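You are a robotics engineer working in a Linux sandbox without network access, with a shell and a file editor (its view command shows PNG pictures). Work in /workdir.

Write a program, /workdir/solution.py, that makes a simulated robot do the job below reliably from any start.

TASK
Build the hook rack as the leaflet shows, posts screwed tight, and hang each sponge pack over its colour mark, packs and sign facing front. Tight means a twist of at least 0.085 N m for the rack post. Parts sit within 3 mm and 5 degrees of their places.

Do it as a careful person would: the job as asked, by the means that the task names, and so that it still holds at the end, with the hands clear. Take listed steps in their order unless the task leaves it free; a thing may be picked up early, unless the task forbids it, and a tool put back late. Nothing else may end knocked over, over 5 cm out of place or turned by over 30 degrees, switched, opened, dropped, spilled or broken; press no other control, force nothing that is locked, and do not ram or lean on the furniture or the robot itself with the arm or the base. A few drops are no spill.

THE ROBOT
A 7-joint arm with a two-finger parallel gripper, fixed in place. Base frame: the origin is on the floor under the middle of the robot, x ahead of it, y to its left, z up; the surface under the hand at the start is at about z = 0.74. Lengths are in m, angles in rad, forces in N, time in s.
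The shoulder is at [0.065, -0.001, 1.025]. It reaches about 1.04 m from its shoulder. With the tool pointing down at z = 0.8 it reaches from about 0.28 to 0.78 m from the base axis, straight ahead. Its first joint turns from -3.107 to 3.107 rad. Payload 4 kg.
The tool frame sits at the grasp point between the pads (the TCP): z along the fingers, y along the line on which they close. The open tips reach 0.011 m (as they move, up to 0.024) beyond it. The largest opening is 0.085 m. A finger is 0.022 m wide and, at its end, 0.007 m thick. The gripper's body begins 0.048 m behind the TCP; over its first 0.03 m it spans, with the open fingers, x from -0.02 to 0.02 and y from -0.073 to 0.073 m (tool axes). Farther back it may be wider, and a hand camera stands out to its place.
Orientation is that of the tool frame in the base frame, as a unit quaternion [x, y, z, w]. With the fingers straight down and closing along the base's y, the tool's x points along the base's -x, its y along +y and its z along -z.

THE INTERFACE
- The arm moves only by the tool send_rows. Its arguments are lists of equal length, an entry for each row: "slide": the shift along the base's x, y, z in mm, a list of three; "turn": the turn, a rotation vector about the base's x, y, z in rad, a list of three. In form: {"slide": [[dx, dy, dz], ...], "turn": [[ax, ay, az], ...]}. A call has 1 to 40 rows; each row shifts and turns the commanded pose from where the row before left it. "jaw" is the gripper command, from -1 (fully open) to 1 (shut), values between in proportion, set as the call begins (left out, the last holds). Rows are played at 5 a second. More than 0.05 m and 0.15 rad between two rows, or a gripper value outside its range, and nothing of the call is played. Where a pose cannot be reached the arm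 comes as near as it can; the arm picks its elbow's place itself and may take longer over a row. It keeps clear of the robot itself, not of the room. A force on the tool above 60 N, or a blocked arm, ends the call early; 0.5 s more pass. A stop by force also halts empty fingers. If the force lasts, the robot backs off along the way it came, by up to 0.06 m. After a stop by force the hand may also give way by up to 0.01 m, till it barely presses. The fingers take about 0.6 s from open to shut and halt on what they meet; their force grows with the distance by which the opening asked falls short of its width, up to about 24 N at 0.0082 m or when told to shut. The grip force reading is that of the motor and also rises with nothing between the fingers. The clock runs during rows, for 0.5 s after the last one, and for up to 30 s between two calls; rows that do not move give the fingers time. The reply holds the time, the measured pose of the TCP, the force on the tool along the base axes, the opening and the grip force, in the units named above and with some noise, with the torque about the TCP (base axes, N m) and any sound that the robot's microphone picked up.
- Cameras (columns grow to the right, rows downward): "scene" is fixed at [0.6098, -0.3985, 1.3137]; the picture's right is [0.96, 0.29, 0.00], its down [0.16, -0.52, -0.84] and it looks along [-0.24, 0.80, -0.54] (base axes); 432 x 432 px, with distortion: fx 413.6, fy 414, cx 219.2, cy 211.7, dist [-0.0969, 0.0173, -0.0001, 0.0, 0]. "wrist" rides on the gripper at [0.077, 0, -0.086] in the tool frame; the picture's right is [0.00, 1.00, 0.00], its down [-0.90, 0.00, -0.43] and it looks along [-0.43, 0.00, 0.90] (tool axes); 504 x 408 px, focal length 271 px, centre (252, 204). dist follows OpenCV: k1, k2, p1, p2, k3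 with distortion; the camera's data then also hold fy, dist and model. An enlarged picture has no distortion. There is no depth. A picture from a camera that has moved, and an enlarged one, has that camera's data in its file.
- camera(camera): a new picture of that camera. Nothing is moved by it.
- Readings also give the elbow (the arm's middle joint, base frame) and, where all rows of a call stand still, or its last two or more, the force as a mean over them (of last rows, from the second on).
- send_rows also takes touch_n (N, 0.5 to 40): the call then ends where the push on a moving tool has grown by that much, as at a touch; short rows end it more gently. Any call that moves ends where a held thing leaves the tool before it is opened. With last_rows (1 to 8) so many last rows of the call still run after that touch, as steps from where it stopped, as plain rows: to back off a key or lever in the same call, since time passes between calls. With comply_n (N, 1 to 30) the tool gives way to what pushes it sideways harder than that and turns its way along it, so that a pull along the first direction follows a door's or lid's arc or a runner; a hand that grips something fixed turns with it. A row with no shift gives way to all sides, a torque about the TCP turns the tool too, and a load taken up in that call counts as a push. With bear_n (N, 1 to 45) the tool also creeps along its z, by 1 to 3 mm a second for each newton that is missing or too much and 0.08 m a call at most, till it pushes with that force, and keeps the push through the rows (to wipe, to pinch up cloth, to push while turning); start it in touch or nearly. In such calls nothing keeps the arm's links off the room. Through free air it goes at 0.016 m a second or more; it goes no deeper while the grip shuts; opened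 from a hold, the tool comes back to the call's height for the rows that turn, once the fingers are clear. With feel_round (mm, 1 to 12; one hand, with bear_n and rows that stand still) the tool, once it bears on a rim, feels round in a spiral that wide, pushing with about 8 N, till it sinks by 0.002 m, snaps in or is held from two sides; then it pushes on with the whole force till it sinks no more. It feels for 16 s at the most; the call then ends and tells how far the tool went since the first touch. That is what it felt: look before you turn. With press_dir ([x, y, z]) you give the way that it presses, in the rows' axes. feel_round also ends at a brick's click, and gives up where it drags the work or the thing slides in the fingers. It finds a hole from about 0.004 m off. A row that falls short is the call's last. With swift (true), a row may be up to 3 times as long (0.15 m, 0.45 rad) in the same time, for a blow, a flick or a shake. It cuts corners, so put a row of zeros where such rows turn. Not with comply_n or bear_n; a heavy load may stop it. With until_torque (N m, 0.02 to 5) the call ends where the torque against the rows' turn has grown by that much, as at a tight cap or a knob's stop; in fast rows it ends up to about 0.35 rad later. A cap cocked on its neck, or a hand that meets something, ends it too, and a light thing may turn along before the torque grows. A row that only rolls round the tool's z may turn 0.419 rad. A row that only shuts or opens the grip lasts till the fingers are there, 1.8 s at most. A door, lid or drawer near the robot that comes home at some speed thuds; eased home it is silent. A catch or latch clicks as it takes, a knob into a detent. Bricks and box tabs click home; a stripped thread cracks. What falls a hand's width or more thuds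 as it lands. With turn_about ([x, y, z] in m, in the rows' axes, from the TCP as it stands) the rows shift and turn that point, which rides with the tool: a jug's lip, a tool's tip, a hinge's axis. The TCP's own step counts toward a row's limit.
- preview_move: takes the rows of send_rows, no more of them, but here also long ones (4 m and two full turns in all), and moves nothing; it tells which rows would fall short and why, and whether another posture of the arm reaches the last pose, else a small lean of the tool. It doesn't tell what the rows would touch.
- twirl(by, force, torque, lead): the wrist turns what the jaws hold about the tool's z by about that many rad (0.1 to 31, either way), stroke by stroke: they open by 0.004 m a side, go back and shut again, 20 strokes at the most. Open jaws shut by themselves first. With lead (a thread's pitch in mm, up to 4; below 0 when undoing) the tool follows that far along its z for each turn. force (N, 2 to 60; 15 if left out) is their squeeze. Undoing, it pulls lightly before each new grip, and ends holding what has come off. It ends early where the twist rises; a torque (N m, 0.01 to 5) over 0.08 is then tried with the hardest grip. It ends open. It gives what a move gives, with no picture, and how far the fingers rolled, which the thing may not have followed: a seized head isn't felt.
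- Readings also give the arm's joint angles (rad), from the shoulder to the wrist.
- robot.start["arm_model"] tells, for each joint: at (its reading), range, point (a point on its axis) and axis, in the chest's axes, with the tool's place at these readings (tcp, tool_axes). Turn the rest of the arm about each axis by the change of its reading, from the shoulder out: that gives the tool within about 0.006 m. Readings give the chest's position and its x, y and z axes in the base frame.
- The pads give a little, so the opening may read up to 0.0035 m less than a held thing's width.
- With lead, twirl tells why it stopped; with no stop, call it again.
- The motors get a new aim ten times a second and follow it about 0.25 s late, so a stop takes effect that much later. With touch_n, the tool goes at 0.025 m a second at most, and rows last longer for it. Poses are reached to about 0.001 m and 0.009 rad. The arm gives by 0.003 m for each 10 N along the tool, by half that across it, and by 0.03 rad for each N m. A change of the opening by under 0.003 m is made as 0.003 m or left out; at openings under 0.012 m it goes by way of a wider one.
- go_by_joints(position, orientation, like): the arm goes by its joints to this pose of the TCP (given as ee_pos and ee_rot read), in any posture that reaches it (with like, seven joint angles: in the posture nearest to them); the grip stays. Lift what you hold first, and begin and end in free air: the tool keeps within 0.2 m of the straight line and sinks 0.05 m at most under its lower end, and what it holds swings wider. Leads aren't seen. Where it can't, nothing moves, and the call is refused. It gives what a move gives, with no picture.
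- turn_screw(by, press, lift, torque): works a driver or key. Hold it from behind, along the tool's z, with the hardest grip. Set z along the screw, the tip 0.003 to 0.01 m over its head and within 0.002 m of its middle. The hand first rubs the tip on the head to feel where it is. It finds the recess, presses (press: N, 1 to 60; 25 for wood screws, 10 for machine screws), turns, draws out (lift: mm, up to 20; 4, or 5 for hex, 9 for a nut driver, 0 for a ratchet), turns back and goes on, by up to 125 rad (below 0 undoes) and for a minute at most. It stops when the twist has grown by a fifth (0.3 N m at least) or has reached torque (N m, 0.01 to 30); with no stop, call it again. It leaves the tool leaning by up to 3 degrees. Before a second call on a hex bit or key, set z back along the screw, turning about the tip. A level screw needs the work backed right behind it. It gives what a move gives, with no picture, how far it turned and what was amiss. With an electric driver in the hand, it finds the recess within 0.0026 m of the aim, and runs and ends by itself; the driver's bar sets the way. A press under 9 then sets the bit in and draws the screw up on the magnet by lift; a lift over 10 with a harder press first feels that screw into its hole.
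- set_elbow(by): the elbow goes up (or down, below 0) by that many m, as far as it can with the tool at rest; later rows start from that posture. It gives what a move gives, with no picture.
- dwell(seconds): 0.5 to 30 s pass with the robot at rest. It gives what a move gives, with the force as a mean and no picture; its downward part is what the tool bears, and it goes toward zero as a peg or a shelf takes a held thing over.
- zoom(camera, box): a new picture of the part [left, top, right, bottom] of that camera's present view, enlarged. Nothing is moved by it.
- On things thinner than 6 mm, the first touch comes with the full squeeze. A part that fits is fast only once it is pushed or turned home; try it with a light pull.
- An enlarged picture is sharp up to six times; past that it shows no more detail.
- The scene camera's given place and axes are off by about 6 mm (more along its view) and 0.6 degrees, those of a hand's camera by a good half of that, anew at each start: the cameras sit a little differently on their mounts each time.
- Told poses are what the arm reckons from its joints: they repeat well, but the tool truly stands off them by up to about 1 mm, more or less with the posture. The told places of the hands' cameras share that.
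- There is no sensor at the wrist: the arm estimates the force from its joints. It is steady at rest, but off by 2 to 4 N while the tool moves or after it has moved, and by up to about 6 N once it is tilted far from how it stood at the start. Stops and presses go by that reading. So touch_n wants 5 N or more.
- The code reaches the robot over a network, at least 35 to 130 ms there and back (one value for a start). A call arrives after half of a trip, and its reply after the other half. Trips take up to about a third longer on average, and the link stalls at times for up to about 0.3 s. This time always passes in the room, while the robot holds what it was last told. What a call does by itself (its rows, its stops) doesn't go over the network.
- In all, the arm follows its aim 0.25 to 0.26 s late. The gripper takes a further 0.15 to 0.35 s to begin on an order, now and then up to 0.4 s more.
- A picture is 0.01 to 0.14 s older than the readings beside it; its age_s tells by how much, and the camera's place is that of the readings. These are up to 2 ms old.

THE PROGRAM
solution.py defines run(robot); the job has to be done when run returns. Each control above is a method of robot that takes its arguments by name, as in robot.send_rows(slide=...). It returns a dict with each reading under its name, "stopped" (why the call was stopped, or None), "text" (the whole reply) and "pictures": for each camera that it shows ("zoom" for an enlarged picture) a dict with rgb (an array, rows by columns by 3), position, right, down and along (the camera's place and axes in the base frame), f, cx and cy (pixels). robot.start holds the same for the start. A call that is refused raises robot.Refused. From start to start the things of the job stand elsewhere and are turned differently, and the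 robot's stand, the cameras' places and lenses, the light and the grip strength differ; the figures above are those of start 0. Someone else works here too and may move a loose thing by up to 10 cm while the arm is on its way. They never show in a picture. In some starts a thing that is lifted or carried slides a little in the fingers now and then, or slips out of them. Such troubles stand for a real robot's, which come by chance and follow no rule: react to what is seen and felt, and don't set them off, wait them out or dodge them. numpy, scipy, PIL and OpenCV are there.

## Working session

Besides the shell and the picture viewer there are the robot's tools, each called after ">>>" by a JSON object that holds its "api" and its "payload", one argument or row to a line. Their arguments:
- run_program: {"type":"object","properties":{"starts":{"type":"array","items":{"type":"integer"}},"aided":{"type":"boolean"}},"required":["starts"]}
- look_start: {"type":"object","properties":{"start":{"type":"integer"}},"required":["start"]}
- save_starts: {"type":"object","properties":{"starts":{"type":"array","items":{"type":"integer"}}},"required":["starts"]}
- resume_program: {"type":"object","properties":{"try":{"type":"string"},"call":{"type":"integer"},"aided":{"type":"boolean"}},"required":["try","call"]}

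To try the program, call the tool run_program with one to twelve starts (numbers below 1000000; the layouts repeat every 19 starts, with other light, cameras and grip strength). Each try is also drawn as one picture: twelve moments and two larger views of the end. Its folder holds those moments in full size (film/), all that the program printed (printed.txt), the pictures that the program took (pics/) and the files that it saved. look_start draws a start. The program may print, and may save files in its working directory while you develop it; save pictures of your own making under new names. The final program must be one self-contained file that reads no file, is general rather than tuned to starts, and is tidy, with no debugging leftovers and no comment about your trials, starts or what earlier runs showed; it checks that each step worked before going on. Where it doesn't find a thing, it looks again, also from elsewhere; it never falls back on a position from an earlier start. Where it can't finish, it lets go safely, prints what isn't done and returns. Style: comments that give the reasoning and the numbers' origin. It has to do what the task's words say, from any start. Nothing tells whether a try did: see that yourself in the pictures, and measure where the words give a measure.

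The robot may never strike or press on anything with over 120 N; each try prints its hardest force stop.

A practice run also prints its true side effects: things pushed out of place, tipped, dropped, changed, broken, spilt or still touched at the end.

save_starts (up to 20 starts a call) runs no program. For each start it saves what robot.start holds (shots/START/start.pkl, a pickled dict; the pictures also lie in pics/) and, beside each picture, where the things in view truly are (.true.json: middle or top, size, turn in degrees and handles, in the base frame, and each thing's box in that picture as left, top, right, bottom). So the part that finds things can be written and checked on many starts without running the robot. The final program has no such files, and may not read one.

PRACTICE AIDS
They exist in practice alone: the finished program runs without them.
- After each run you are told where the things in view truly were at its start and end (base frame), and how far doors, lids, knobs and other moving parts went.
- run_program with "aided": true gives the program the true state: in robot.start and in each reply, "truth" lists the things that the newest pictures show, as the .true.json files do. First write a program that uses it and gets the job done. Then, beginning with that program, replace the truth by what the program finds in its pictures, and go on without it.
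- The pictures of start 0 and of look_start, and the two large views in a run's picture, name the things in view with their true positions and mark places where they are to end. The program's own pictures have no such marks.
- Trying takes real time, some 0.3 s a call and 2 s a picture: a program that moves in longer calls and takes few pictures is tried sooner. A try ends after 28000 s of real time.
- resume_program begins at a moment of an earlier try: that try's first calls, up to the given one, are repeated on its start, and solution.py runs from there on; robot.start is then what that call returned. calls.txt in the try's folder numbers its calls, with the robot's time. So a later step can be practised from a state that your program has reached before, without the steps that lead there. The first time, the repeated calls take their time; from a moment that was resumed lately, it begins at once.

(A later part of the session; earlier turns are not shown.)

```bash
cd /workdir && grep -n "" runs/046_start245/log.txt | sed -n '1,400p' | awk -F'[][]' '{print}' | grep -E "^\d*|" | sed -n '/\[49[0-9]\]/,/\[80[0-9]\]/p' | cut -c1-220 | head -80; cat src/y_debug.py
```

```text
192:[499] close pack [439.3 430.2 798.8] yaw -35.0 z[-0.01  0.04  1.  ] 0.11 [ 0.12 -0.69 -0.18]
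193:[499] stock sign406,300,766:0.76 pack334,539,786:0.68 pack185,398,785:0.72 holder576,129,760:0.78 pack414,402,797:0.67
194:[508] close pack [414.  402.6 752.4] yaw 144.9 z[-0. -0.  1.] 0.65 [-0.08  0.05 -0.09]
195:[508] SNAP 6 4 time 1176.8
196:[514] CHECK left hook [-0.28 -0.66  0.13] [-0.11  0.34  0.17] 0.7 0.74 1184.0
197:[520] close pack [413.8 402.7 752.2] yaw -35.0 z[-0. -0.  1.] 0.62 [-0.12  0.09 -0.12]
198:[520] plan pack True 0.37 (44, 60, array([ 0.  ,  0.17, -0.98]), array([489.68,  -0.04,   0.59,   0.15]), array([539.27,  -0.03,   0.77,   0.13]))
199:[523] hover 15 [414.  402.4 752.4] yaw -34.9 z[-0. -0.  1.] 0.46
200:[525] hover 0 [414.3 402.7 752.5] yaw -35.2 z[-0. -0.  1.] 0.6
201:[527] closed 43.3 8.6 [ 1.3 -1.8 -0.6]
202:[529] hold [-0.28  0.03 -0.32] [ 0.03 -0.55 -0.03] 0.66
203:[531] hold [-0.53 -0.09  0.07] [ 0.04 -0.51  0.02] 0.69
204:[533] hold [-0.67 -0.05  0.1 ] [ 0.   -0.44  0.05] 0.67
205:[534] rack [-0.3  -0.37 -0.02] 0.08 0.69 -0.0
206:[536] hold [-0.72 -0.06 -0.1 ] [ 0.01 -1.33  0.04] 0.58
207:[536] short 1.13 0.17 [ 0.6 -1.8 -1.2] 43.3
208:[545] rack [ 0.3   0.52 -0.12] -0.06 0.73 -0.0
209:[545] CHECK left pack [-0.27 -0.99  0.26] [0.89 0.1  0.13] 1.1 0.69 1228.5
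210:[545] SNAP 7 4 time 1228.5
211:[551] CHECK middle hook [ 0.43 -0.77 -1.1 ] [1.82 0.71 0.11] 1.4 0.73 1235.4
212:[557] close pack [333.5 539.8 740.7] yaw 114.4 z[-0. -0.  1.] 0.69 [-0.31  0.37 -0.13]
213:[557] plan pack True 0.22 (44, 60, array([ 0.,  0., -1.]), array([611.13,   0.  ,   1.03,  -0.68]), array([605.8 ,   0.  ,   1.11,   0.22]))
214:[560] hover 15 [333.6 539.8 740.9] yaw -65.7 z[-0. -0.  1.] 0.66
215:[562] hover 0 [333.6 540.  740.9] yaw -65.7 z[-0. -0.  1.] 0.66
216:[564] closed 43.3 8.4 [ 1.8 -0.5 -1. ]
217:[566] hold [-0.31 -0.08  0.43] [ 0.05  0.07 -0.14] 0.72
218:[568] hold [-0.4  -0.35  0.27] [ 0.08  0.6  -0.19] 0.66
219:[570] hold [-0.6  -0.13 -0.4 ] [ 0.01  0.33 -0.21] 0.67
220:[571] rack [-0.3  -0.52 -0.08] -0.03 0.63 -0.0
221:[572] stopped [479.  372.3 868.5] [ 0.4 -0.4 -0.5] 39.9 stopped in row 18: the held thing left the tool; the commanded pose is now the measured on None
222:[572] short 0.0 29.06 [ 0.4 -0.4 -0.5] 39.9
223:[581] rack [0.16 0.33 0.05] 0.02 0.59 -0.0
224:[581] CHECK middle pack [ 0.21 -1.1  -2.99] [-0.5   1.71 -0.53] 3.2 0.11 1280.4
225:[590] CHECK middle pack [-0.15 -1.1  -3.06] [-0.81  1.12  1.11] 3.3 0.12 1289.8
226:[590] TROUBLE the middle pack isn't in its place ['install']
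227:[600] close pack [491.8 394.7 787.3] yaw -33.1 z[0.04 0.01 1.  ] 0.12 [-0.55 -0.   -2.53]
228:[600] stock sign405,300,765:0.77 pack185,398,785:0.72 holder576,129,760:0.78 pack476,369,797:0.71
229:[609] close pack [476.2 369.  752.7] yaw 145.3 z[-0. -0.  1.] 0.71 [ 0.23 -0.22  0.43]
230:[609] SNAP 7 5 time 1319.5
231:[615] CHECK middle hook [ 0.66 -0.65 -1.1 ] [1.81 0.67 0.06] 1.4 0.73 1327.0
232:[621] close pack [476.  369.1 752. ] yaw -34.8 z[-0.  0.  1.] 0.68 [-0.02  0.14 -0.77]
233:[621] plan pack True inf None
234:[621] plan pack False inf None
235:[621] plan pack False inf None
236:[621] plan pack False inf None
237:[621] plan pack False inf None
238:[621] plan pack False inf None
239:[621] plan pack False inf None
240:[621] plan pack False inf None
241:[621] plan pack False inf None
242:[621] plan pack False inf None
243:[621] plan pack False inf None
244:[621] plan pack False inf None
245:[621] plan pack False inf None
246:[627] close hook [514.2 422.7 887. ] yaw -35.0 z[-0.04 -0.07  1.  ] 0.73 [-0.27  0.04  0.43]
247:[627] plan hook False 0.32 (12.6, 28.6, array([ 0.,  0., -1.]), array([622.2 ,  -0.03,   1.13,  -1.33]), array([622.08,  -0.08,   1.02,   0.21]))
248:[630] hover 15 [514.  423.4 887. ] yaw -34.9 z[-0.04 -0.07  1.  ] 0.73
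249:[632] hover 0 [514.3 423.4 887. ] yaw -34.9 z[-0.04 -0.07  1.  ] 0.65
250:[634] closed 12.8 23.1 [ 1.1 -0.6 -1.3]
251:[636] hold [-0.12 -0.1  -0.14] [0.03 1.29 0.14] 0.6
252:[638] hold [-0.11 -0.36  2.35] [0.19 1.03 0.38] 0.62
253:[640] hold [-0.07 -0.17  2.4 ] [0.12 2.38 0.4 ] 0.56
254:[650] close pack [476.1 368.9 752.4] yaw -34.8 z[-0.  0.  1.] 0.71 [ 0.04 -0.15  0.39]
255:[650] plan pack False 0.14 (44, 60, array([ 0.,  0., -1.]), array([566.39,   0.  ,   0.94,   0.24]), array([607.47,   0.  ,   1.02,  -0.06]))
256:[653] hover 15 [476.  369.6 752.6] yaw -34.8 z[-0.  0.  1.] 0.62
257:[655] hover 0 [475.8 369.5 752.7] yaw -34.8 z[-0. -0.  1.] 0.66
258:[657] closed 43.7 8.9 [ 1.9 -1.  -1.1]
259:[659] hold [-0.25 -0.15  0.15] [ 0.26  0.14 -0.25] 0.65
260:[661] hold [-0.75  0.11  1.12] [ 0.27  0.22 -0.29] 0.73
261:[663] hold [-0.82 -0.12  1.05] [ 0.3   0.14 -0.31] 0.72
262:[666] SNAP 4 5 time 1430.6
263:[673] close hook [627.6 237.6 758.9] yaw 30.5 z[ 0.03 -0.04  1.  ] 0.66 [-0.01 -0.54 -1.61]
264:[673] plan hook True 0.32 (12.6, 28.6, array([ 0.,  0., -1.]), array([622.81,  -0.06,   1.02,   0.2 ]), array([648.4 ,   0.  ,   1.29,  -1.36]))
265:[676] hover 15 [627.2 237.7 759. ] yaw 31.2 z[ 0.03 -0.04  1.  ] 0.64
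266:[678] hover 0 [626.9 237.8 759. ] yaw 31.1 z[ 0.03 -0.04  1.  ] 0.64
267:[680] closed 12.8 24.0 [ 1.3 -0.2 -1.1]
268:[682] hold [ 0.01 -0.08 -0.43] [-0.01  1.9   0.09] 0.57
269:[684] hold [-0.04 -0.11 -1.3 ] [-0.08  1.56  0.32] 0.57
270:[686] hold [-0.06 -0.32 -1.21] [0.06 2.9  0.21] 0.63
271:[687] rack [-0.74 -0.15  0.07] 0.01 0.73 -0.0

import pickle as _pk, traceback as _tb
_ST={'robot':None,'n':0,'truth':[],'views':[]}
INJECT={'pack':0.35,'post':0.2,'sign':0.3,'bar':0.2,'hook':0.12,'max':2}  # {'pack':0.3,'post':0.25,'sign':0.4,'bar':0.3,'hook':0.12,'max':2}
_RNG=np.random.default_rng()
def desc(T): return f"{T[:3,3].round(1)} yaw {bearing(T[:3,0])/DEG:.1f} z{T[:3,2].round(3)}"
def LOG(*a):
    np.set_printoptions(precision=2,suppress=True,linewidth=200)
    if _ST['robot'] is None: print(*a)
    else: print(f"[{_ST['n']}]",*a,file=open('log.txt','a'))
def MARK(s): LOG('MARK',s)
def KEEP(view,picture):
    if _ST['robot'] is not None:
        _pk.dump(dict(pic={k:v for k,v in picture.items() if k!='rgb'},jpg=cv2.imencode('.png',picture['rgb'])[1],tool=view.tool,opening=view.opening,mount=inv(view.told)@view.camera),open(f"v{_ST['n']:04d}.pkl",'wb'))
def TRUTH(t): return ''
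class Counting:
    def __init__(s,r): s.r=r; s.start=r.start; s.Refused=r.Refused; _ST['robot']=r
    def __getattr__(s,k):
        f=getattr(s.r,k)
        def g(**kw):
            _ST['n']+=1
            job=_ST.get('job')
            if k=='send_rows' and job is not None:
                if job.held is None: _ST['fuse']=None
                elif _ST.get('fuse') is None:
                    _ST['fuse']=int(_RNG.integers(22,48)) if _RNG.random()<INJECT.get(job.held.kind.name,0) and _ST.get('drops',0)<INJECT.get('max',99) else 10**6
                elif 'touch_n' not in kw or job.held.kind is PACKS:
                    n=len(kw['slide'])
                    if n>_ST['fuse'] and n>3:
                        m=max(1,_ST['fuse']); f(slide=kw['slide'][:m],turn=kw['turn'][:m]); _ST['n']+=1
                        r=f(slide=kw['slide'][m:m+3],turn=kw['turn'][m:m+3],jaw=float(1-(job.grip.width+12)/42.5))
                        _ST['fuse']=10**6; _ST['drops']=_ST.get('drops',0)+1
                        LOG('INJECT',job.held.kind.name,apply(inv(job.scene.base),1000*np.array(r['ee_pos'])).round())
                        return dict(r,stopped='test drop')
                    _ST['fuse']-=n
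            return f(**kw)
        return g
def SNAP(job,i):
    K={k.name:k for k,_ in STOCK}
    def th(t): return (t.kind.name,t.pose,t.score,t.colour,t.faced)
    s=job.scene; a=job.arm
    d=dict(n=_ST['n'],i=i,base=s.base,leaflet=s.leaflet,loose=[th(t) for t in s.loose],fitted={k:th(t) for k,t in s.fitted.items()},clutter=s.clutter.astype(np.float16),tc=s.table_colour,marks=job.mark_colours,ground=s.ground,strangers=s.strangers.astype(np.float16),
           arm={k:getattr(a,k) for k in ('shoulder','upper','fore','wrist','mount','lens')})
    _pk.dump(d,open(f'snap{i}_{job.setbacks}.pkl' if job.setbacks else f'snap{i}.pkl','wb')); LOG('SNAP',i,job.setbacks,'time',a.reply['time_s'])
def RESTORE(robot,d):
    K={k.name:k for k,_ in STOCK}
    def th(x):
        t=Thing(K[x[0]],x[1],x[2]); t.colour=x[3]; t.strayed=x[0]=='hook' and x[2]<0.55; t.faced=x[4] if len(x)>4 else t.faced; return t
    job=Job.__new__(Job); a=Arm.__new__(Arm); a.robot=job.robot=robot; a.__dict__.update(d['arm']); job.arm=a
    job.held=job.grip=job.hold=None; job.surveyed=True; job.setbacks=0; _ST['n']=d['n']
    if robot is not None:
        a.note(robot.send_rows(slide=[[0,0,0]],turn=[[0,0,0]])); a.whole=View(robot.camera(camera='wrist')['pictures']['wrist']); a.size=np.array([504,408])
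    s=job.scene=Scene(d['base']); s.leaflet=d['leaflet']; s.first_things=[th(x) for x in d.get('first',[])]; s.first_views=[a.whole] if robot else []; s.loose=[th(x) for x in d['loose']]; s.fitted={k:th(x) for k,x in d['fitted'].items()}
    s.clutter=d['clutter'].astype(float); s.table_colour=d['tc']; job.mark_colours=d['marks']
    s.strangers=d.get('strangers',d['clutter']).astype(float)
    if 'ground' in d: s.ground=d['ground']
    else: s.note_ground(np.zeros((0,3)))
    return job
def REPORT(job):
    job.look_from(apply(job.scene.base,(0,0,100)),-170,0,260,35)
    r=job.robot.camera(camera='wrist'); T=r.get('truth') or []; job.arm.view(r['pictures']['wrist'])
    b=[t for t in T if t['name']=='hook rack base']
    if not b: return
    B=pose(1000*np.array(b[0]['centre'])-11*Z)@turn(Z*b[0]['yaw']*DEG)
    LOG('TRUE',*[f"{t['name'].split()[-1]}{apply(inv(B),1000*np.array(t['centre'])).round().astype(int).tolist()}y{wrap((t['yaw']-b[0]['yaw'])*DEG)/DEG:.0f}t{t.get('tilt')}".replace(' ','') for t in T if t['name'].split()[-1] in ('hook','pack','sign','bar','post')])

def VARIANT(job,slot,route):
    v=_ST.get('variant'); arm=job.arm
    if not v or slot.kind is not SIGNS: return
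    back=job.scene.base[:3,1]
    for dy,dz,tilt in v:
        arm.move(pose(dy*back+dz*Z)@turn(job.scene.base[:3,0]*tilt*DEG,apply(job.scene.base,(0,BAR_Y,BAR_Z+18)))@arm.tool,1.0)
        LOG('variant',dy,dz,tilt,(arm.force@job.scene.base[:3,:3]).round(1))
def TILTS(job):
    r=job.robot.camera(camera='scene'); T=r.get('truth') or []
    LOG('TILTS',_ST.get('variant'),[(t['name'].split()[-1][0],t.get('tilt')) for t in T if t['name'].split()[-1] in ('hook','sign','bar')])grep: warning: stray \ before d
```

```bash
cd /workdir && cut -c1-230 runs/046_start258/log.txt | head -120; ls runs/046_start258 | grep -v '^v' | head -30; ls runs | tail
```

```text
[17] elbow 1.6 [0.003, 0.901, -0.716, 1.127, -0.066, 1.332, 1.702] [0.18, 0.813, -0.293, 1.138, -0.386, 1.381, 1.909] [0.  0.2 0.1]
[27] elbow 1.5 [1.656, 0.89, 0.819, 1.155, 0.002, 1.337, -1.641] [1.513, 0.82, 0.475, 1.147, 0.262, 1.358, -1.817] [0.1 0.  0.1]
[30] mount [-0.9   2.34 -7.69] [-3.26 10.85  2.65] [482.6 438.8 740.3] yaw -43.2 z[ 0. -0.  1.] 0.8119821950787295
[57] elbow 1.6 [0.984, 0.279, -0.737, 1.716, 0.518, 1.045, -1.101] [1.283, 0.222, -0.34, 1.726, 0.377, 0.995, -0.976] [-0.2 -0.1  0.1]
[61] stock sign382,375,766:0.72 bar336,327,749:0.69 pack321,652,784:0.72 pack216,499,784:0.66 pack293,546,784:0.66 post670,341,750:0.53 post748,276,750:0.47 holder545,175,760:0.60 hook575,136,771:0.60 hook495,176,771:0.55 hook535,
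[61] SNAP 0 0 time 72.4
[67] close post [602.  302.7 755.8] yaw 119.7 z[ 0.87  0.49 -0.08] 0.65 [ 0.33 -0.01 -0.34]
[67] plan post True inf None
[67] plan post False inf None
[67] plan post False inf None
[67] plan post False inf None
[67] plan post False 2.85 (14, 30, array([ 0.  , -0.97,  0.26]), array([618.33,   0.07,   0.8 ,  -0.06]), array([537.16,   0.23,   0.65,  -0.7 ]))
[70] hover 15 [602.1 302.8 755.7] yaw 119.7 z[ 0.87  0.49 -0.08] 0.45
[72] hover 0 [601.9 302.9 755.5] yaw 119.7 z[ 0.87  0.49 -0.08] 0.49
[74] closed 14.0 35.7 [-0.3  0.3 -0.2]
[76] hold [-0.24 -0.2   1.24] [-0.03  0.02  0.23] 0.43
[78] hold [-0.2  -0.47  1.69] [0.03 0.08 0.24] 0.53
[80] hold [-0.18 -0.32  1.26] [-0.01  0.13  0.26] 0.51
[90] close post [525.1 255.7 756. ] yaw 89.6 z[ 1.   -0.01 -0.08] 0.59 [ 0.13  0.22 -0.44]
[90] plan post True inf None
[90] plan post False 4.19 (14, 30, array([ 0.  , -0.97, -0.26]), array([659.62,  -0.29,   1.37,  -0.19]), array([643.72,   1.23,   1.53,  -2.41]))
[93] hover 15 [524.9 255.9 755.8] yaw 88.4 z[ 1.   -0.01 -0.08] 0.56
[95] hover 0 [524.8 256.2 755.8] yaw 88.4 z[ 1.   -0.01 -0.08] 0.59
[97] closed 14.0 36.4 [0.6 2.2 1.7]
[99] hold [ 0.12 -0.12  0.23] [ 0.07 -0.1   0.1 ] 0.53
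[101] elbow 2.2 [1.384, 1.395, 0.949, 1.108, 0.372, 1.155, -1.951] [1.122, 1.239, 0.274, 1.089, 1.014, 1.41, -2.271] [0.5 0.1 0.2]
[102] hold [ 0.06 -0.46  0.15] [ 0.15  0.02 -0.01] 0.53
[104] hold [ 0.03 -0.48  0.07] [ 0.17 -0.07  0.02] 0.53
[109] elbow 1.5 [0.234, 0.579, -0.705, 1.637, 0.599, 0.86, -0.675] [0.435, 0.508, -0.379, 1.644, 0.346, 0.789, -0.466] [-0.8  0.3 -0.2]
[115] close post [622.8 303.1 740. ] yaw 44.9 z[0. 0. 1.] 0.54 [-1.49  0.01  0.49]
[115] plan post True 0.02 (14, 30, array([ 0.,  0., -1.]), array([656.4 ,  -0.  ,   1.25,   0.03]), array([673.32,  -0.  ,   1.32,   0.08]))
[118] hover 15 [623.1 303.3 740. ] yaw 119.9 z[0. 0. 1.] 0.54
[120] hover 0 [623.2 303.5 739.9] yaw 119.9 z[0. 0. 1.] 0.58
[122] closed 14.0 35.5 [-1.4 -0.8  0.5]
[124] hold [ 0.02 -0.2   0.2 ] [-0.12 -0.06 -0.01] 0.57
[126] hold [ 0.05 -0.38 -0.15] [-0.03 -0.12  0.  ] 0.61
[128] hold [ 0.09 -0.26  0.28] [-0.06 -0.09  0.01] 0.59
[129] rack [ 0.23  0.41 -0.46] 0.04 0.77 -0.0
[130] short 4.98 5.0 [-1.5 -1.2  6.8] 14.0
[131] twirl 308.7 1.5 [0.06, -0.03, -0.09] fingers rolled: 15.533; strokes: 6
[132] twirl 368.8 2.0 [-0.11, 0.13, -0.11] fingers rolled: 9.442; strokes: 6; stopped: the twist at the wrist rose to the torque asked for
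[141] rack [-0.2  -0.34 -0.37] -0.12 0.73 -0.0
[141] CHECK left post [-0.01 -0.06  0.94] [-0.03 -0.   -0.43] 0.9 0.61 380.2
[141] SNAP 1 0 time 380.2
[147] close post [794.  340.4 755.2] yaw -35.6 z[-0.58 -0.81 -0.07] 0.52 [ 0.37  0.45 -0.37]
[147] plan post True inf None
[147] plan post False inf None
[147] plan post False inf None
[147] plan post False inf None
[147] plan post False inf None
[147] plan post False inf None
[147] plan post False inf None
[147] plan post False inf None
[147] plan post False inf None
[147] plan post False inf None
[147] plan post False inf None
[147] shove post [-19.99   0.61  -0.01] [ 0.19  0.18 -0.97] [681.86   0.14   0.96   1.85]
[161] close post [755.  363.7 746.8] yaw -23.4 z[-0.4  -0.92 -0.05] 0.37 [-10.24   0.85  -6.67]
[161] stock sign382,375,766:0.72 bar336,327,749:0.69 pack321,652,784:0.72 pack216,499,784:0.66 pack293,546,784:0.66 holder545,175,760:0.60 hook575,136,771:0.60 hook495,176,771:0.55 hook535,156,771:0.53 post740,337,753:0.34
[170] close post [773.4 421.  758.6] yaw -21.7 z[-0.37 -0.93 -0.07] 0.23 [ 4.46 10.88  0.7 ]
[170] stock sign382,375,766:0.72 bar336,327,749:0.69 pack321,652,784:0.72 pack216,499,784:0.66 pack293,546,784:0.66 holder545,175,760:0.60 hook575,136,771:0.60 hook495,176,771:0.55 hook535,156,771:0.53 post719,292,750:0.36
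[179] close post [751.3 364.  754.4] yaw -22.8 z[-0.38 -0.92 -0.07] 0.53 [ 2.12 -0.7  -0.64]
[179] plan post True inf None
[179] plan post False 6.03 (14, 30, array([ 0.  , -0.97, -0.26]), array([657.51,  -0.29,   0.86,  -2.13]), array([613.84,   1.21,   1.52,  -2.52]))
[180] TROUBLE there is no clear way for the hand ['install', 'park', 'pick', 'reach', 'travel']
[181] SNAP 1 1 time 499.8
[188] close post [751.3 364.2 755.1] yaw -22.7 z[-0.38 -0.92 -0.07] 0.57 [0.02 0.12 0.65]
[188] plan post True inf None
[188] plan post False 6.03 (14, 30, array([ 0.  ,  0.97, -0.26]), array([655.38,  -0.29,   0.85,  -2.14]), array([613.84,   1.21,   1.52,  -2.52]))
[191] hover 15 [751.7 364.1 755.3] yaw 157.2 z[-0.38 -0.92 -0.07] 0.54
[193] hover 0 [751.9 364.1 755.6] yaw 157.2 z[-0.38 -0.92 -0.07] 0.59
[195] closed 13.700000000000001 35.3 [0.5 0.3 0.1]
[197] hold [ 0.65 -0.27  1.95] [ 0.03 -0.29 -0.19] 0.56
[199] INJECT post [153. -38. 131.]
[199] stopped [568.5 306.5 870.4] [0.9 0.1 0. ] 25.9 test drop None
[199] TROUBLE the arm stopped: test drop ['install', 'park', 'carry', 'travel', 'play']
[211] close post [583.8 290.6 739.5] yaw -129.3 z[0. 0. 1.] 0.53 [-1.21  0.85 -0.5 ]
[211] SNAP 1 2 time 564.0
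[217] close post [583.6 290.3 740.2] yaw -128.2 z[0. 0. 1.] 0.53 [-0.3  -0.22  0.69]
[217] plan post True 0.04 (14, 30, array([ 0.,  0., -1.]), array([616.7 ,   0.  ,   1.13,  -0.13]), array([676.02,  -0.  ,   1.33,  -0.06]))
[220] hover 15 [584.1 290.1 740.2] yaw -68.3 z[0. 0. 1.] 0.53
[222] hover 0 [584.3 290.1 740.1] yaw -68.3 z[0. 0. 1.] 0.56
[224] closed 13.700000000000001 35.9 [ 0.1 -0.3  0.9]
[226] hold [-0.03 -0.32 -0.24] [0.23 0.09 0.01] 0.59
[228] hold [-0.03 -0.53  0.35] [0.22 0.15 0.01] 0.62
[230] hold [-0.08 -0.36 -0.77] [ 0.22 -0.05  0.02] 0.53
[231] rack [-0.45 -0.2   0.08] -0.01 0.76 0.0
[232] stopped [597.7 378.7 877.8] [-0.4 -1.1  1.4] 13.700000000000001 stopped in row 13: the force on the tool changed by as much as was asked; the commanded po None
[232] short 6.66 6.65 [-0.4 -1.1  1.4] 13.700000000000001
[233] twirl 655.4 2.1 [0.03, 0.02, -0.03] fingers rolled: 15.533; strokes: 6
[234] twirl 715.8 3.8 [-0.01, 0.1, -0.01] fingers rolled: 9.425; strokes: 6; stopped: the twist at the wrist rose to the torque asked for
[243] rack [ 0.17 -0.11 -0.2 ] -0.12 0.73 -0.0
[243] CHECK right post [-0.12  0.06  1.  ] [-0.05  0.03 -0.07] 1.0 0.6 727.0
[243] SNAP 2 2 time 727.0
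[249] close bar [336.3 327.4 739.7] yaw 139.4 z[-0.  0.  1.] 0.74 [ 0.22  0.11 -0.49]
[249] plan bar True 2.09 (6, 22, array([ 0.,  0., -1.]), array([433.85,   0.  ,   0.53,   1.46]), array([671.39,  -0.  ,   1.36,  -1.5 ]))
[252] hover 15 [336.5 327.4 739.7] yaw -40.5 z[-0.  0.  1.] 0.64
[254] hover 0 [336.5 327.3 739.7] yaw -40.5 z[-0.  0.  1.] 0.61
[256] closed 5.8999999999999995 34.9 [0.  0.1 0.3]
[258] hold [ 0.07 -0.21  0.43] [-0.04  0.54 -0.02] 0.65
[260] INJECT bar [ -36. -115.  252.]
[260] stopped [376.9 380.  991.4] [-0.7  0.2  0.6] 18.0 test drop None
[260] TROUBLE the arm stopped: test drop ['install', 'carry', 'travel', 'play']
[272] close bar [372.1 338.  739.6] yaw -97.3 z[-0.04  0.    1.  ] 0.01 [ 0.46 -0.44 -0.42]
[272] stock sign382,375,766:0.78 pack321,652,784:0.72 pack216,499,784:0.66 pack293,546,784:0.66 holder545,175,760:0.60 hook575,136,771:0.60 hook495,176,771:0.58 hook535,156,771:0.53
[300] elbow 0.9 [0.058, 0.005, -0.74, 1.927, 0.005, 0.951, 0.007] [0.058, 0.005, -0.74, 1.927, 0.005, 0.951, 0.007] [0.  0.  0.1]
[306] elbow 1.2 [0.878, 0.318, -0.901, 1.717, 0.597, 1.077, -1.178] [0.99, 0.278, -0.733, 1.719, 0.522, 1.042, -1.112] [0.1 0.  0.1]
[310] stock sign382,375,766:0.74 pack322,652,785:0.74 pack216,499,785:0.68 pack293,546,785:0.65 holder545,175,760:0.73 hook575,136,771:0.61 hook495,176,771:0.51 hook535,156,771:0.57
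[319] stock sign382,375,766:0.74 pack322,652,785:0.74 pack216,499,785:0.68 pack293,546,785:0.65 holder545,175,760:0.73 hook575,136,771:0.61 hook495,176,771:0.51 hook535,156,771:0.57
[328] stock sign382,375,766:0.74 pack322,652,785:0.74 pack216,499,785:0.68 pack293,546,785:0.65 holder545,175,760:0.73 hook575,136,771:0.61 hook495,176,771:0.51 hook535,156,771:0.57
[337] stock sign382,375,766:0.74 pack322,652,785:0.74 pack216,499,785:0.68 pack293,546,785:0.65 holder545,175,760:0.73 hook575,136,771:0.61 hook495,176,771:0.51 hook535,156,771:0.57
[337] SNAP 2 3 time 915.4
[339] elbow 1.7 [-0.222, 0.424, -0.949, 1.927, 0.485, 0.499, -0.168] [0.058, 0.316, -0.541, 1.936, 0.038, 0.452, 0.237] [-0.1  0.  -0.1]
[366] elbow 0.9 [0.038, 0.002, -0.75, 1.93, -0.007, 0.946, 0.016] [0.038, 0.0, -0.75, 1.93, -0.007, 0.946, 0.017] [0.  0.  0.1]
[372] elbow 1.5 [0.934, 0.29, -0.808, 1.723, 0.552, 1.049, -1.136] [1.176, 0.232, -0.478, 1.73, 0.426, 1.0, -1.025] [-0.1  0.2  0.4]
[376] stock sign382,375,766:0.74 pack321,652,785:0.73 pack216,500,785:0.67 pack293,546,785:0.65 holder545,175,759:0.72 hook575,136,771:0.56 hook495,176,770:0.50 hook535,156,771:0.56
[385] stock sign382,375,766:0.74 pack321,652,785:0.73 pack216,500,785:0.67 pack293,546,785:0.65 holder545,175,759:0.72 hook575,136,771:0.56 hook495,176,770:0.50 hook535,156,771:0.56
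[394] stock sign382,375,766:0.74 pack321,652,785:0.73 pack216,500,785:0.67 pack293,546,785:0.65 holder545,175,759:0.72 hook575,136,771:0.56 hook495,176,770:0.50 hook535,156,771:0.56
[403] stock sign382,375,766:0.74 pack321,652,785:0.73 pack216,500,785:0.67 pack293,546,785:0.65 holder545,175,759:0.72 hook575,136,771:0.56 hook495,176,770:0.50 hook535,156,771:0.56
[405] elbow 1.3 [-0.054, 0.354, -0.712, 1.923, 0.244, 0.475, 0.04] [0.065, 0.321, -0.548, 1.927, 0.084, 0.464, 0.185] [ 0.1  0.2 -0.2]
calls.txt
film
film.png
log.txt
pics
printed.txt
snap0.pkl
snap1.pkl
snap1_1.pkl
snap1_2.pkl
snap2_2.pkl
snap2_3.pkl
snap99_7.pkl
solution.py
045_start223
045_start231
045_start236
045_start257
046_start204
046_start241
046_start243
046_start245
046_start257
046_start258
```

```bash
cd /workdir && cut -c1-230 runs/046_start204/log.txt | head -150
```

```text
[21] elbow 2.2 [-0.11, 1.061, -0.796, 0.799, 0.072, 1.468, 1.604] [0.096, 0.956, -0.112, 0.815, -0.494, 1.529, 1.866] [0.  0.3 0.3]
[31] elbow 1.9 [1.304, 1.07, 0.953, 0.806, -0.187, 1.51, -1.531] [1.141, 0.976, 0.393, 0.798, 0.279, 1.515, -1.754] [-0.1 -0.6  0.1]
[34] mount [-1.1   1.95 -1.92] [ 6.48 -2.78 -0.16] [625.6 375.6 739.5] yaw -44.2 z[ 0. -0.  1.] 0.8703230086784908
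[64] stock sign464,320,766:0.79 bar534,127,748:0.78 pack449,472,784:0.71 pack289,434,785:0.71 pack411,285,784:0.70 post773,189,818:0.72 post810,275,818:0.67 holder705,107,759:0.65 hook688,95,770:0.62 hook662,132,770:0.59 hook714,5
[75] rack [-0.54  0.1  -0.79] -0.04 0.84 -0.0
[92] elbow 1.2 [-0.75, 0.354, -0.84, 1.667, 0.105, 0.929, 0.503] [-0.649, 0.318, -0.684, 1.67, 0.012, 0.925, 0.583] [ 0.   0.  -0.1]
[98] elbow 0.8 [-0.183, 0.103, -0.82, 1.859, 0.106, 0.946, -0.099] [-0.183, 0.103, -0.82, 1.859, 0.106, 0.946, -0.099] [ 0.   0.  -0.1]
[104] elbow 1.2 [0.66, 0.361, -0.85, 1.658, 0.606, 1.075, -1.121] [0.768, 0.321, -0.682, 1.66, 0.525, 1.04, -1.054] [-0.1  0.1  0.1]
[108] stock sign464,320,766:0.78 bar534,128,748:0.77 pack449,472,785:0.72 pack289,434,785:0.76 pack411,285,784:0.72 post773,189,818:0.64 post810,275,818:0.70 holder705,107,759:0.76 hook688,95,770:0.63 hook662,132,770:0.57 hook714,
[108] TROUBLE the base is still too far away ['fetch_base']
[115] close sign [464.1 319.7 740. ] yaw 139.1 z[0. 0. 1.] 0.79 [ 0.26 -0.52  0.3 ]
[115] plan sign False 0.27 (4, 20, array([ 0.,  0., -1.]), array([529.85,  -0.  ,   0.79,  -1.3 ]), array([685.63,   0.  ,   1.24,   0.05]))
[118] hover 15 [464.2 319.9 740. ] yaw 139.1 z[0. 0. 1.] 0.75
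[120] hover 0 [464.  319.8 740. ] yaw 139.1 z[0. 0. 1.] 0.74
[122] closed 3.8 35.8 [ 1.1 -1.4 -0.8]
[125] sight 26.5 [-0. -0.  0.]
[125] hold [ 0.3  -0.12 -1.53] [-0.08 -0.   -0.04] 0.76
[128] sight 27.3 [ 0. -0.  0.]
[128] hold [-0.18 -0.23 -1.23] [ 0.   -0.   -0.02] 0.79
[131] sight 26.1 [ 0. -0.  0.]
[131] hold [ 0.2  -0.03 -1.85] [-0.09 -0.01  0.02] 0.78
[132] stopped [711.5 199.4 786.7] [ 1.8 -0.5  2.8] 3.8 stopped in row 14: the force on the tool changed by as much as was asked; the commanded po None
[145] rack [-0.68  0.1  -0.19] -0.06 0.83 0.0
[162] elbow 1.3 [-0.808, 0.314, -0.829, 1.707, 0.044, 0.93, 0.59] [-0.649, 0.267, -0.604, 1.712, -0.073, 0.932, 0.693] [-0.2  0.1  0. ]
[168] elbow 0.9 [-0.232, 0.033, -0.81, 1.911, 0.026, 0.939, -0.012] [-0.232, 0.033, -0.81, 1.911, 0.026, 0.939, -0.012] [ 0.   0.  -0.1]
[174] elbow 1.2 [0.639, 0.346, -0.911, 1.695, 0.62, 1.091, -1.176] [0.744, 0.3, -0.747, 1.698, 0.543, 1.052, -1.11] [ 0.  -0.2  0.3]
[178] stock sign672,186,765:0.80 bar533,128,749:0.76 pack449,472,785:0.74 pack289,434,785:0.77 pack411,285,784:0.70 post773,189,818:0.64 post811,275,818:0.68 holder705,107,760:0.69 hook688,95,770:0.60 hook662,131,770:0.55 hook714,
[178] SNAP 0 1 time 253.0
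[184] close post [810.6 275.1 739.8] yaw 33.9 z[-0. -0.  1.] 0.54 [ 0.04 -0.28  0.57]
[184] plan post True inf None
[184] plan post False 2.16 (14, 30, array([ 0.  , -0.5 , -0.87]), array([644.08,   0.02,   0.6 ,  -0.04]), array([429.33,   0.96,   0.55,  -1.85]))
[187] hover 15 [810.5 275.2 739.8] yaw 108.9 z[-0. -0.  1.] 0.34
[189] hover 0 [810.4 275.1 739.8] yaw 108.9 z[-0. -0.  1.] 0.36
[191] closed 13.4 40.4 [ 2.3 -1.1 -0.9]
[193] hold [-0.55 -0.18  1.45] [-0.09 -0.21 -0.04] 0.52
[195] INJECT post [-107. -112.  186.]
[195] stopped [427.  360.8 924.7] [ 3.4  0.6 -0.6] 25.6 test drop None
[195] TROUBLE the arm stopped: test drop ['install', 'park', 'carry', 'travel', 'play']
[207] close post [439.6 361.3 740.1] yaw 91.9 z[-0. -0.  1.] 0.52 [4.61 0.18 0.06]
[207] SNAP 0 2 time 302.9
[213] close post [773.4 188.9 740.1] yaw 27.6 z[-0. -0.  1.] 0.47 [ 0.   -0.46  0.68]
[213] plan post True inf None
[213] plan post False 2.74 (14, 30, array([ 0.  , -0.5 , -0.87]), array([684.09,   0.55,   1.18,   1.65]), array([609.05,  -0.42,   1.38,  -0.77]))
[216] hover 15 [773.1 189.5 740. ] yaw 42.6 z[ 0. -0.  1.] 0.61
[218] hover 0 [772.8 189.3 739.8] yaw 42.6 z[-0. -0.  1.] 0.6
[220] closed 13.4 39.6 [ 1.8  1.5 -1. ]
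[222] hold [ 0.03 -0.28  0.19] [ 0.06 -0.63 -0.03] 0.64
[224] INJECT post [-35. -95. 185.]
[224] stopped [480.9 310.9 923.1] [ 0.1 -2.8  1.1] 25.6 test drop None
[224] TROUBLE the arm stopped: test drop ['install', 'park', 'carry', 'travel', 'play']
[236] close post [475.3 314.5 744.4] yaw -120.1 z[-0.    0.01  1.  ] 0.04 [0.27 0.21 4.36]
[236] stock sign672,186,765:0.80 bar534,128,749:0.73 pack449,472,785:0.74 pack290,434,786:0.73 pack411,285,785:0.74 post440,361,819:0.66 holder705,107,760:0.69 hook688,95,770:0.60 hook662,131,770:0.55 hook714,58,769:0.58 post541,2
[245] close post [486.  292.2 755.6] yaw 44.9 z[ 0.7  -0.71 -0.08] 0.61 [ 0.06 -0.11 -0.17]
[245] SNAP 0 3 time 376.1
[251] close post [439.4 361.2 739.6] yaw 93.4 z[ 0. -0.  1.] 0.55 [-0.17 -0.09 -0.83]
[251] plan post True 0.04 (14, 30, array([ 0.,  0., -1.]), array([542.89,  -0.  ,   0.96,   0.09]), array([680.64,  -0.  ,   1.35,   0.09]))
[254] hover 15 [439.2 361.1 739.5] yaw -41.6 z[ 0. -0.  1.] 0.48
[256] hover 0 [439.3 361.  739.5] yaw -41.6 z[ 0. -0.  1.] 0.53
[258] closed 14.1 39.4 [ 1.7  0.7 -0.3]
[260] hold [-0.02  0.01 -0.74] [-0.12 -0.3   0.01] 0.53
[262] hold [-0.02 -0.15 -0.23] [-0.1  -0.05  0.01] 0.65
[264] hold [-0.04 -0.31 -0.45] [-0.14 -0.22  0.01] 0.54
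[265] rack [ 0.37 -0.48 -0.13] 0.22 0.84 -0.0
[266] stopped [538.8 457.9 877.4] [ 1.4 -0.2  2. ] 14.1 stopped in row 12: the force on the tool changed by as much as was asked; the commanded po None
[266] short 7.02 7.01 [ 1.4 -0.2  2. ] 14.1
[267] twirl 470.5 3.7 [0.21, 0.09, 0.0] fingers rolled: 15.533; strokes: 6
[268] twirl 530.8 5.0 [0.23, 0.22, -0.04] fingers rolled: 9.442; strokes: 6; stopped: the twist at the wrist rose to the torque asked for
[277] rack [-0.03  0.65 -0.06] -0.19 0.75 0.0
[277] CHECK left post [-0.4   0.23  1.45] [0.06 0.07 1.42] 1.5 0.64 542.8
[277] SNAP 1 3 time 542.8
[283] close post [486.1 292.1 755.6] yaw 45.3 z[ 0.7  -0.71 -0.08] 0.66 [ 0.08 -0.08 -0.17]
[283] plan post True inf None
[283] plan post False 4.95 (14, 30, array([ 0.  , -0.97, -0.26]), array([543.7 ,  -0.45,   0.89,  -0.76]), array([600.66,  -1.08,   1.58,   2.6 ]))
[286] hover 15 [486.  292.6 755.6] yaw 44.1 z[ 0.7  -0.71 -0.08] 0.55
[288] hover 0 [485.7 292.8 755.7] yaw 44.1 z[ 0.7  -0.71 -0.08] 0.63
[290] closed 14.1 39.8 [ 0.3 -1.7  1.3]
[292] hold [ 0.08 -0.21  0.07] [0.07 0.06 0.03] 0.67
[295] elbow 4.2 [-0.15, 1.759, -1.602, 1.281, 0.461, 1.23, 1.501] [0.356, 1.155, -0.024, 1.302, -1.066, 1.602, 2.519] [-0.2  0.4 -0.2]
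[296] hold [ 0.45 -0.03 -0.03] [ 0.    0.48 -0.01] 0.65
[298] hold [ 0.2  -0.06 -0.02] [0.02 0.13 0.02] 0.65
[303] elbow 1.3 [1.363, 0.353, 0.885, 1.99, -0.56, 0.752, 0.784] [1.25, 0.319, 0.723, 1.986, -0.469, 0.717, 0.693] [0.1 0.  0.2]
[308] elbow 1.6 [1.763, 0.318, 0.726, 1.988, -0.278, 0.668, 0.042] [1.477, 0.278, 0.353, 1.979, -0.07, 0.646, -0.164] [0.4 0.2 0.2]
[310] close post [377.7 437.  739.1] yaw -135.5 z[ 0. -0.  1.] 0.56 [ 0.33  0.27 -0.58]
[310] plan post True 0.17 (14, 30, array([ 0.,  0., -1.]), array([558.8 ,  -0.  ,   0.99,   0.1 ]), array([685.95,  -0.  ,   1.37,  -0.05]))
[313] hover 15 [377.1 436.8 739.1] yaw 149.5 z[ 0. -0.  1.] 0.5
[315] hover 0 [377.5 436.3 739.1] yaw 149.5 z[ 0. -0.  1.] 0.56
[317] closed 14.1 39.9 [ 1.9 -2.6  1.3]
[319] hold [-0.    0.07 -0.64] [ 0.2  -0.22 -0.02] 0.54
[321] hold [-0.    0.23 -0.96] [ 0.22 -0.18 -0.02] 0.62
[323] hold [-0.01 -0.07 -1.23] [ 0.2  -0.17 -0.03] 0.55
[324] rack [-0.3  -0.52  0.36] 0.0 0.79 -0.0
[325] stopped [678.6 250.8 876.7] [ 1.   0.  -0.1] 14.1 stopped in row 14: the force on the tool changed by as much as was asked; the commanded po None
[325] short 6.81 6.81 [ 1.   0.  -0.1] 14.1
[326] twirl 707.6 3.1 [0.18, 0.13, 0.07] fingers rolled: 15.533; strokes: 6
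[327] twirl 768.2 4.1 [0.06, 0.16, -0.03] fingers rolled: 9.442; strokes: 6; stopped: the twist at the wrist rose to the torque asked for
[336] rack [0.23 0.47 0.15] -0.1 0.71 -0.0
[336] CHECK right post [ 0.26 -0.11  1.44] [ 0.09  0.08 -1.03] 1.5 0.64 780.3
[336] SNAP 2 3 time 780.3
[342] close bar [533.6 127.2 739.7] yaw 136.7 z[0. 0. 1.] 0.78 [ 0.12 -0.42  0.17]
[342] plan bar True 2.48 (6, 22, array([ 0.,  0., -1.]), array([516.93,   0.  ,   0.72,  -0.95]), array([679.2 ,  -0.  ,   1.39,   1.53]))
[345] hover 15 [533.6 127.3 739.7] yaw 136.7 z[0. 0. 1.] 0.71
[347] hover 0 [533.8 127.1 739.6] yaw 136.7 z[0. 0. 1.] 0.68
[349] closed 6.1000000000000005 39.3 [ 0.5 -0.8  0. ]
[351] hold [ 0.48 -0.02  9.04] [0.01 6.89 0.01] 0.68
[354] hold [0.87 0.02 9.15] [ 0.02  7.02 -0.01] 0.66
[356] hold [ 0.76 -0.02  8.7 ] [ 0.03  6.89 -0.02] 0.65
[357] rack [ 0.51 -0.42 -0.37] 0.02 0.85 0.0
[359] hold [ 0.95 -0.12  7.26] [ 0.06  9.36 -0.03] 0.61
[359] short 1.25 2.09 [1.4 0.  0.5] 6.1000000000000005
[361] hold [ 0.83 -0.12  6.18] [0.07 9.87 0.03] 0.61
[361] pushed 1.02 [-0.1 -0.1  4. ] 6.1000000000000005
[373] rack [-0.53  0.13  0.49] -0.07 0.6 -0.0
[373] CHECK bar [ 0.06  0.14 10.02] [ 0.15 -4.14  0.05] 10.0 0.72 848.8
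[382] CHECK bar [-0.02  0.16  9.93] [ 0.13 -4.23  0.08] 9.9 0.69 862.9
[382] TROUBLE the bar isn't in its place ['install']
[383] SNAP 2 4 time 870.4
[389] close bar [609.2 354.3 881. ] yaw -55.9 z[-0.04  0.05  1.  ] 0.72 [ 0.18  0.11 -0.45]
[389] plan bar True 0.7 (6, 22, array([ 0.,  0., -1.]), array([680.31,   0.07,   1.4 ,   1.48]), array([678.71,  -0.  ,   1.38,   1.53]))
[392] hover 15 [608.9 353.8 880.9] yaw 124.0 z[-0.04  0.05  1.  ] 0.72
[394] hover 0 [609.1 354.  880.9] yaw 124.0 z[-0.04  0.05  1.  ] 0.71
[396] closed 6.1000000000000005 38.6 [-0.5 -0.8 -0.3]
[398] hold [-0.28 -0.11  0.01] [-0.02 -0.2   0.06] 0.61
[399] rack [ 0.33 -0.09 -0.28] 0.05 0.88 -0.0
[401] hold [-0.41 -0.03 -0.21] [-0.    0.26  0.11] 0.61
[401] short 0.62 0.51 [ 2.1 -1.2 -0.5] 6.1000000000000005
[403] hold [-0.57  0.07 -0.42] [0.01 0.36 0.13] 0.62
[403] pushed 0.31 [ 1.3 -0.6  3.6] 6.1000000000000005
[415] rack [-0.36  0.31  0.45] -0.01 0.69 -0.0
[415] CHECK bar [-0.08 -0.05  0.4 ] [-0.03  0.05  0.  ] 0.4 0.7 927.1
[415] SNAP 3 4 time 927.1
[421] close hook [711.2 110.6 779.7] yaw -55.0 z[-0.04 -0.03  1.  ] 0.66 [ 0.17 -0.33  0.73]
[421] plan hook True 1.13 (12.6, 28.6, array([ 0.,  0., -1.]), array([650.23,  -0.02,   1.08,  -1.11]), array([681.17,  -0.  ,   1.4 ,  -1.66]))
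[424] hover 15 [711.3 110.7 779.6] yaw -54.9 z[-0.04 -0.03  1.  ] 0.69
[426] hover 0 [711.6 110.6 779.6] yaw -54.8 z[-0.04 -0.03  1.  ] 0.69
[428] closed 12.8 39.9 [ 1.1 -1.7 -1. ]
[430] hold [-0.05 -0.16 -1.51] [ 0.02 -0.64  0.19] 0.62
[432] hold [-0.03 -0.11 -0.78] [-0.14  1.45  0.15] 0.68
[434] hold [-0.02 -0.1  -0.68] [-0.25  2.61  0.35] 0.65
[435] rack [ 0.03 -0.02 -0.27] -0.02 0.69 0.0
[437] hold [-0.01  0.01 -0.73] [-0.2   2.88  0.43] 0.65
[437] short 0.47 0.46 [1.7 0.6 1.2] 12.8
[446] rack [ 0.02 -0.02 -0.35] 0.01 0.72 -0.0
[446] CHECK left hook [-0.08 -0.68 -0.03] [ 0.01  0.38 -0.06] 0.7 0.71 983.2
[446] SNAP 4 4 time 983.2
[452] close hook [737.6  74.1 779.2] yaw -54.8 z[-0.04 -0.03  1.  ] 0.65 [0.73 0.17 0.99]
[452] plan hook True 2.17 (12.6, 28.6, array([ 0.,  0., -1.]), array([673.33,  -0.03,   1.17,  -1.04]), array([678.77,  -0.  ,   1.39,  -1.55]))
[455] hover 15 [737.6  74.5 779.2] yaw -54.6 z[-0.04 -0.03  1.  ] 0.66
[457] hover 0 [737.5  74.2 779.3] yaw -54.5 z[-0.04 -0.03  1.  ] 0.65
[459] closed 12.8 40.0 [ 1.5 -0.4  1. ]
[461] hold [0.05 0.03 0.81] [-0.06  0.75 -0.02] 0.66
```

```bash
cd /workdir && sed -i "s/^INJECT={'pack':0.35,'post':0.2,'sign':0.3,'bar':0.2,'hook':0.12,'max':2}/INJECT={}/" src/y_debug.py && grep -n "^INJECT" src/y_debug.py && cat tools/final.py && python3 tools/final.py && wc solution.py && grep -n "LOG\|SNAP\|KEEP\|DBG\|_tb\|pickle" solution.py; cp solution.py tools/final_v3.py; df -h /workdir | tail -1; du -sh runs
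```

```text
4:INJECT={}  # {'pack':0.3,'post':0.25,'sign':0.4,'bar':0.3,'hook':0.12,'max':2}
"""final.py [out]: the tidy single file, without any development aid."""
import ast,glob,re,sys
src=''.join(open(f).read() for f in sorted(glob.glob('/workdir/src/[a-x]_*.py')))
lines=[l for l in src.split('\n') if not re.match(r'\s*(LOG|MARK|KEEP|SNAP)\(',l) and '#DBG' not in l]
text=re.sub(r'\n{4,}','\n\n\n','\n'.join(l.rstrip() for l in lines))
text=re.sub(r'\n+(# -{20,})',r'\n\n\n\1',text).rstrip()+'\n'
tree=ast.parse(text)
for i,l in enumerate(text.split('\n'),1):
    if len(l)>120: print('LONG',i,len(l),l.strip()[:70])
    if re.search(r'\b(LOG|MARK|KEEP|SNAP|desc|_tb|_ST|open|pickle)\(',l): print('LEFT',i,l.strip()[:70])
# names that are defined but never read
loads={n.id for n in ast.walk(tree) if isinstance(n,ast.Name) and isinstance(n.ctx,ast.Load)}|{n.attr for n in ast.walk(tree) if isinstance(n,ast.Attribute) and isinstance(n.ctx,ast.Load)}
for n in ast.walk(tree):
    name=n.name if isinstance(n,(ast.FunctionDef,ast.ClassDef)) else n.id if isinstance(n,ast.Name) and isinstance(n.ctx,ast.Store) else n.attr if isinstance(n,ast.Attribute) and isinstance(n.ctx,ast.Store) else None
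    if name and name not in loads and not name.startswith('_') and name!='run': print('UNUSED',n.lineno,name)
import builtins
top={n.id for s in tree.body if not isinstance(s,(ast.FunctionDef,ast.ClassDef)) for n in ast.walk(s) if isinstance(n,ast.Name) and isinstance(n.ctx,ast.Store) and n.id.isupper()}|{s.name for s in tree.body if isinstance(s,(ast.FunctionDef,ast.ClassDef))}|{(a.asname or a.name) for s in tree.body if isinstance(s,(ast.Import,ast.ImportFrom)) for a in s.names}|set(dir(builtins))
for f in [s for s in tree.body if isinstance(s,ast.FunctionDef)]+[m for c in tree.body if isinstance(c,ast.ClassDef) for m in c.body if isinstance(m,ast.FunctionDef)]:
    st={n.id for n in ast.walk(f) if isinstance(n,ast.Name) and isinstance(n.ctx,ast.Store)}|{a.arg for a in ast.walk(f) if isinstance(a,ast.arg)}|{n.name for n in ast.walk(f) if isinstance(n,ast.FunctionDef) and n is not f}
    ld={n.id for n in ast.walk(f) if isinstance(n,ast.Name) and isinstance(n.ctx,ast.Load)}
    for v in st-ld-{'_','self'}: print('UNUSED local',f.name,v)
    for v in ld-st-top: print('UNDEFINED',f.name,v)
open(sys.argv[1] if len(sys.argv)>1 else '/workdir/solution.py','w').write(text); print(text.count('\n'),'lines')
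LEFT 370 def open(self):
UNUSED local explain bare
UNDEFINED build trouble
2374 lines
  2374  16967 130006 solution.py
/dev/vda        252G   15G   67G  19% /
14G	runs
```

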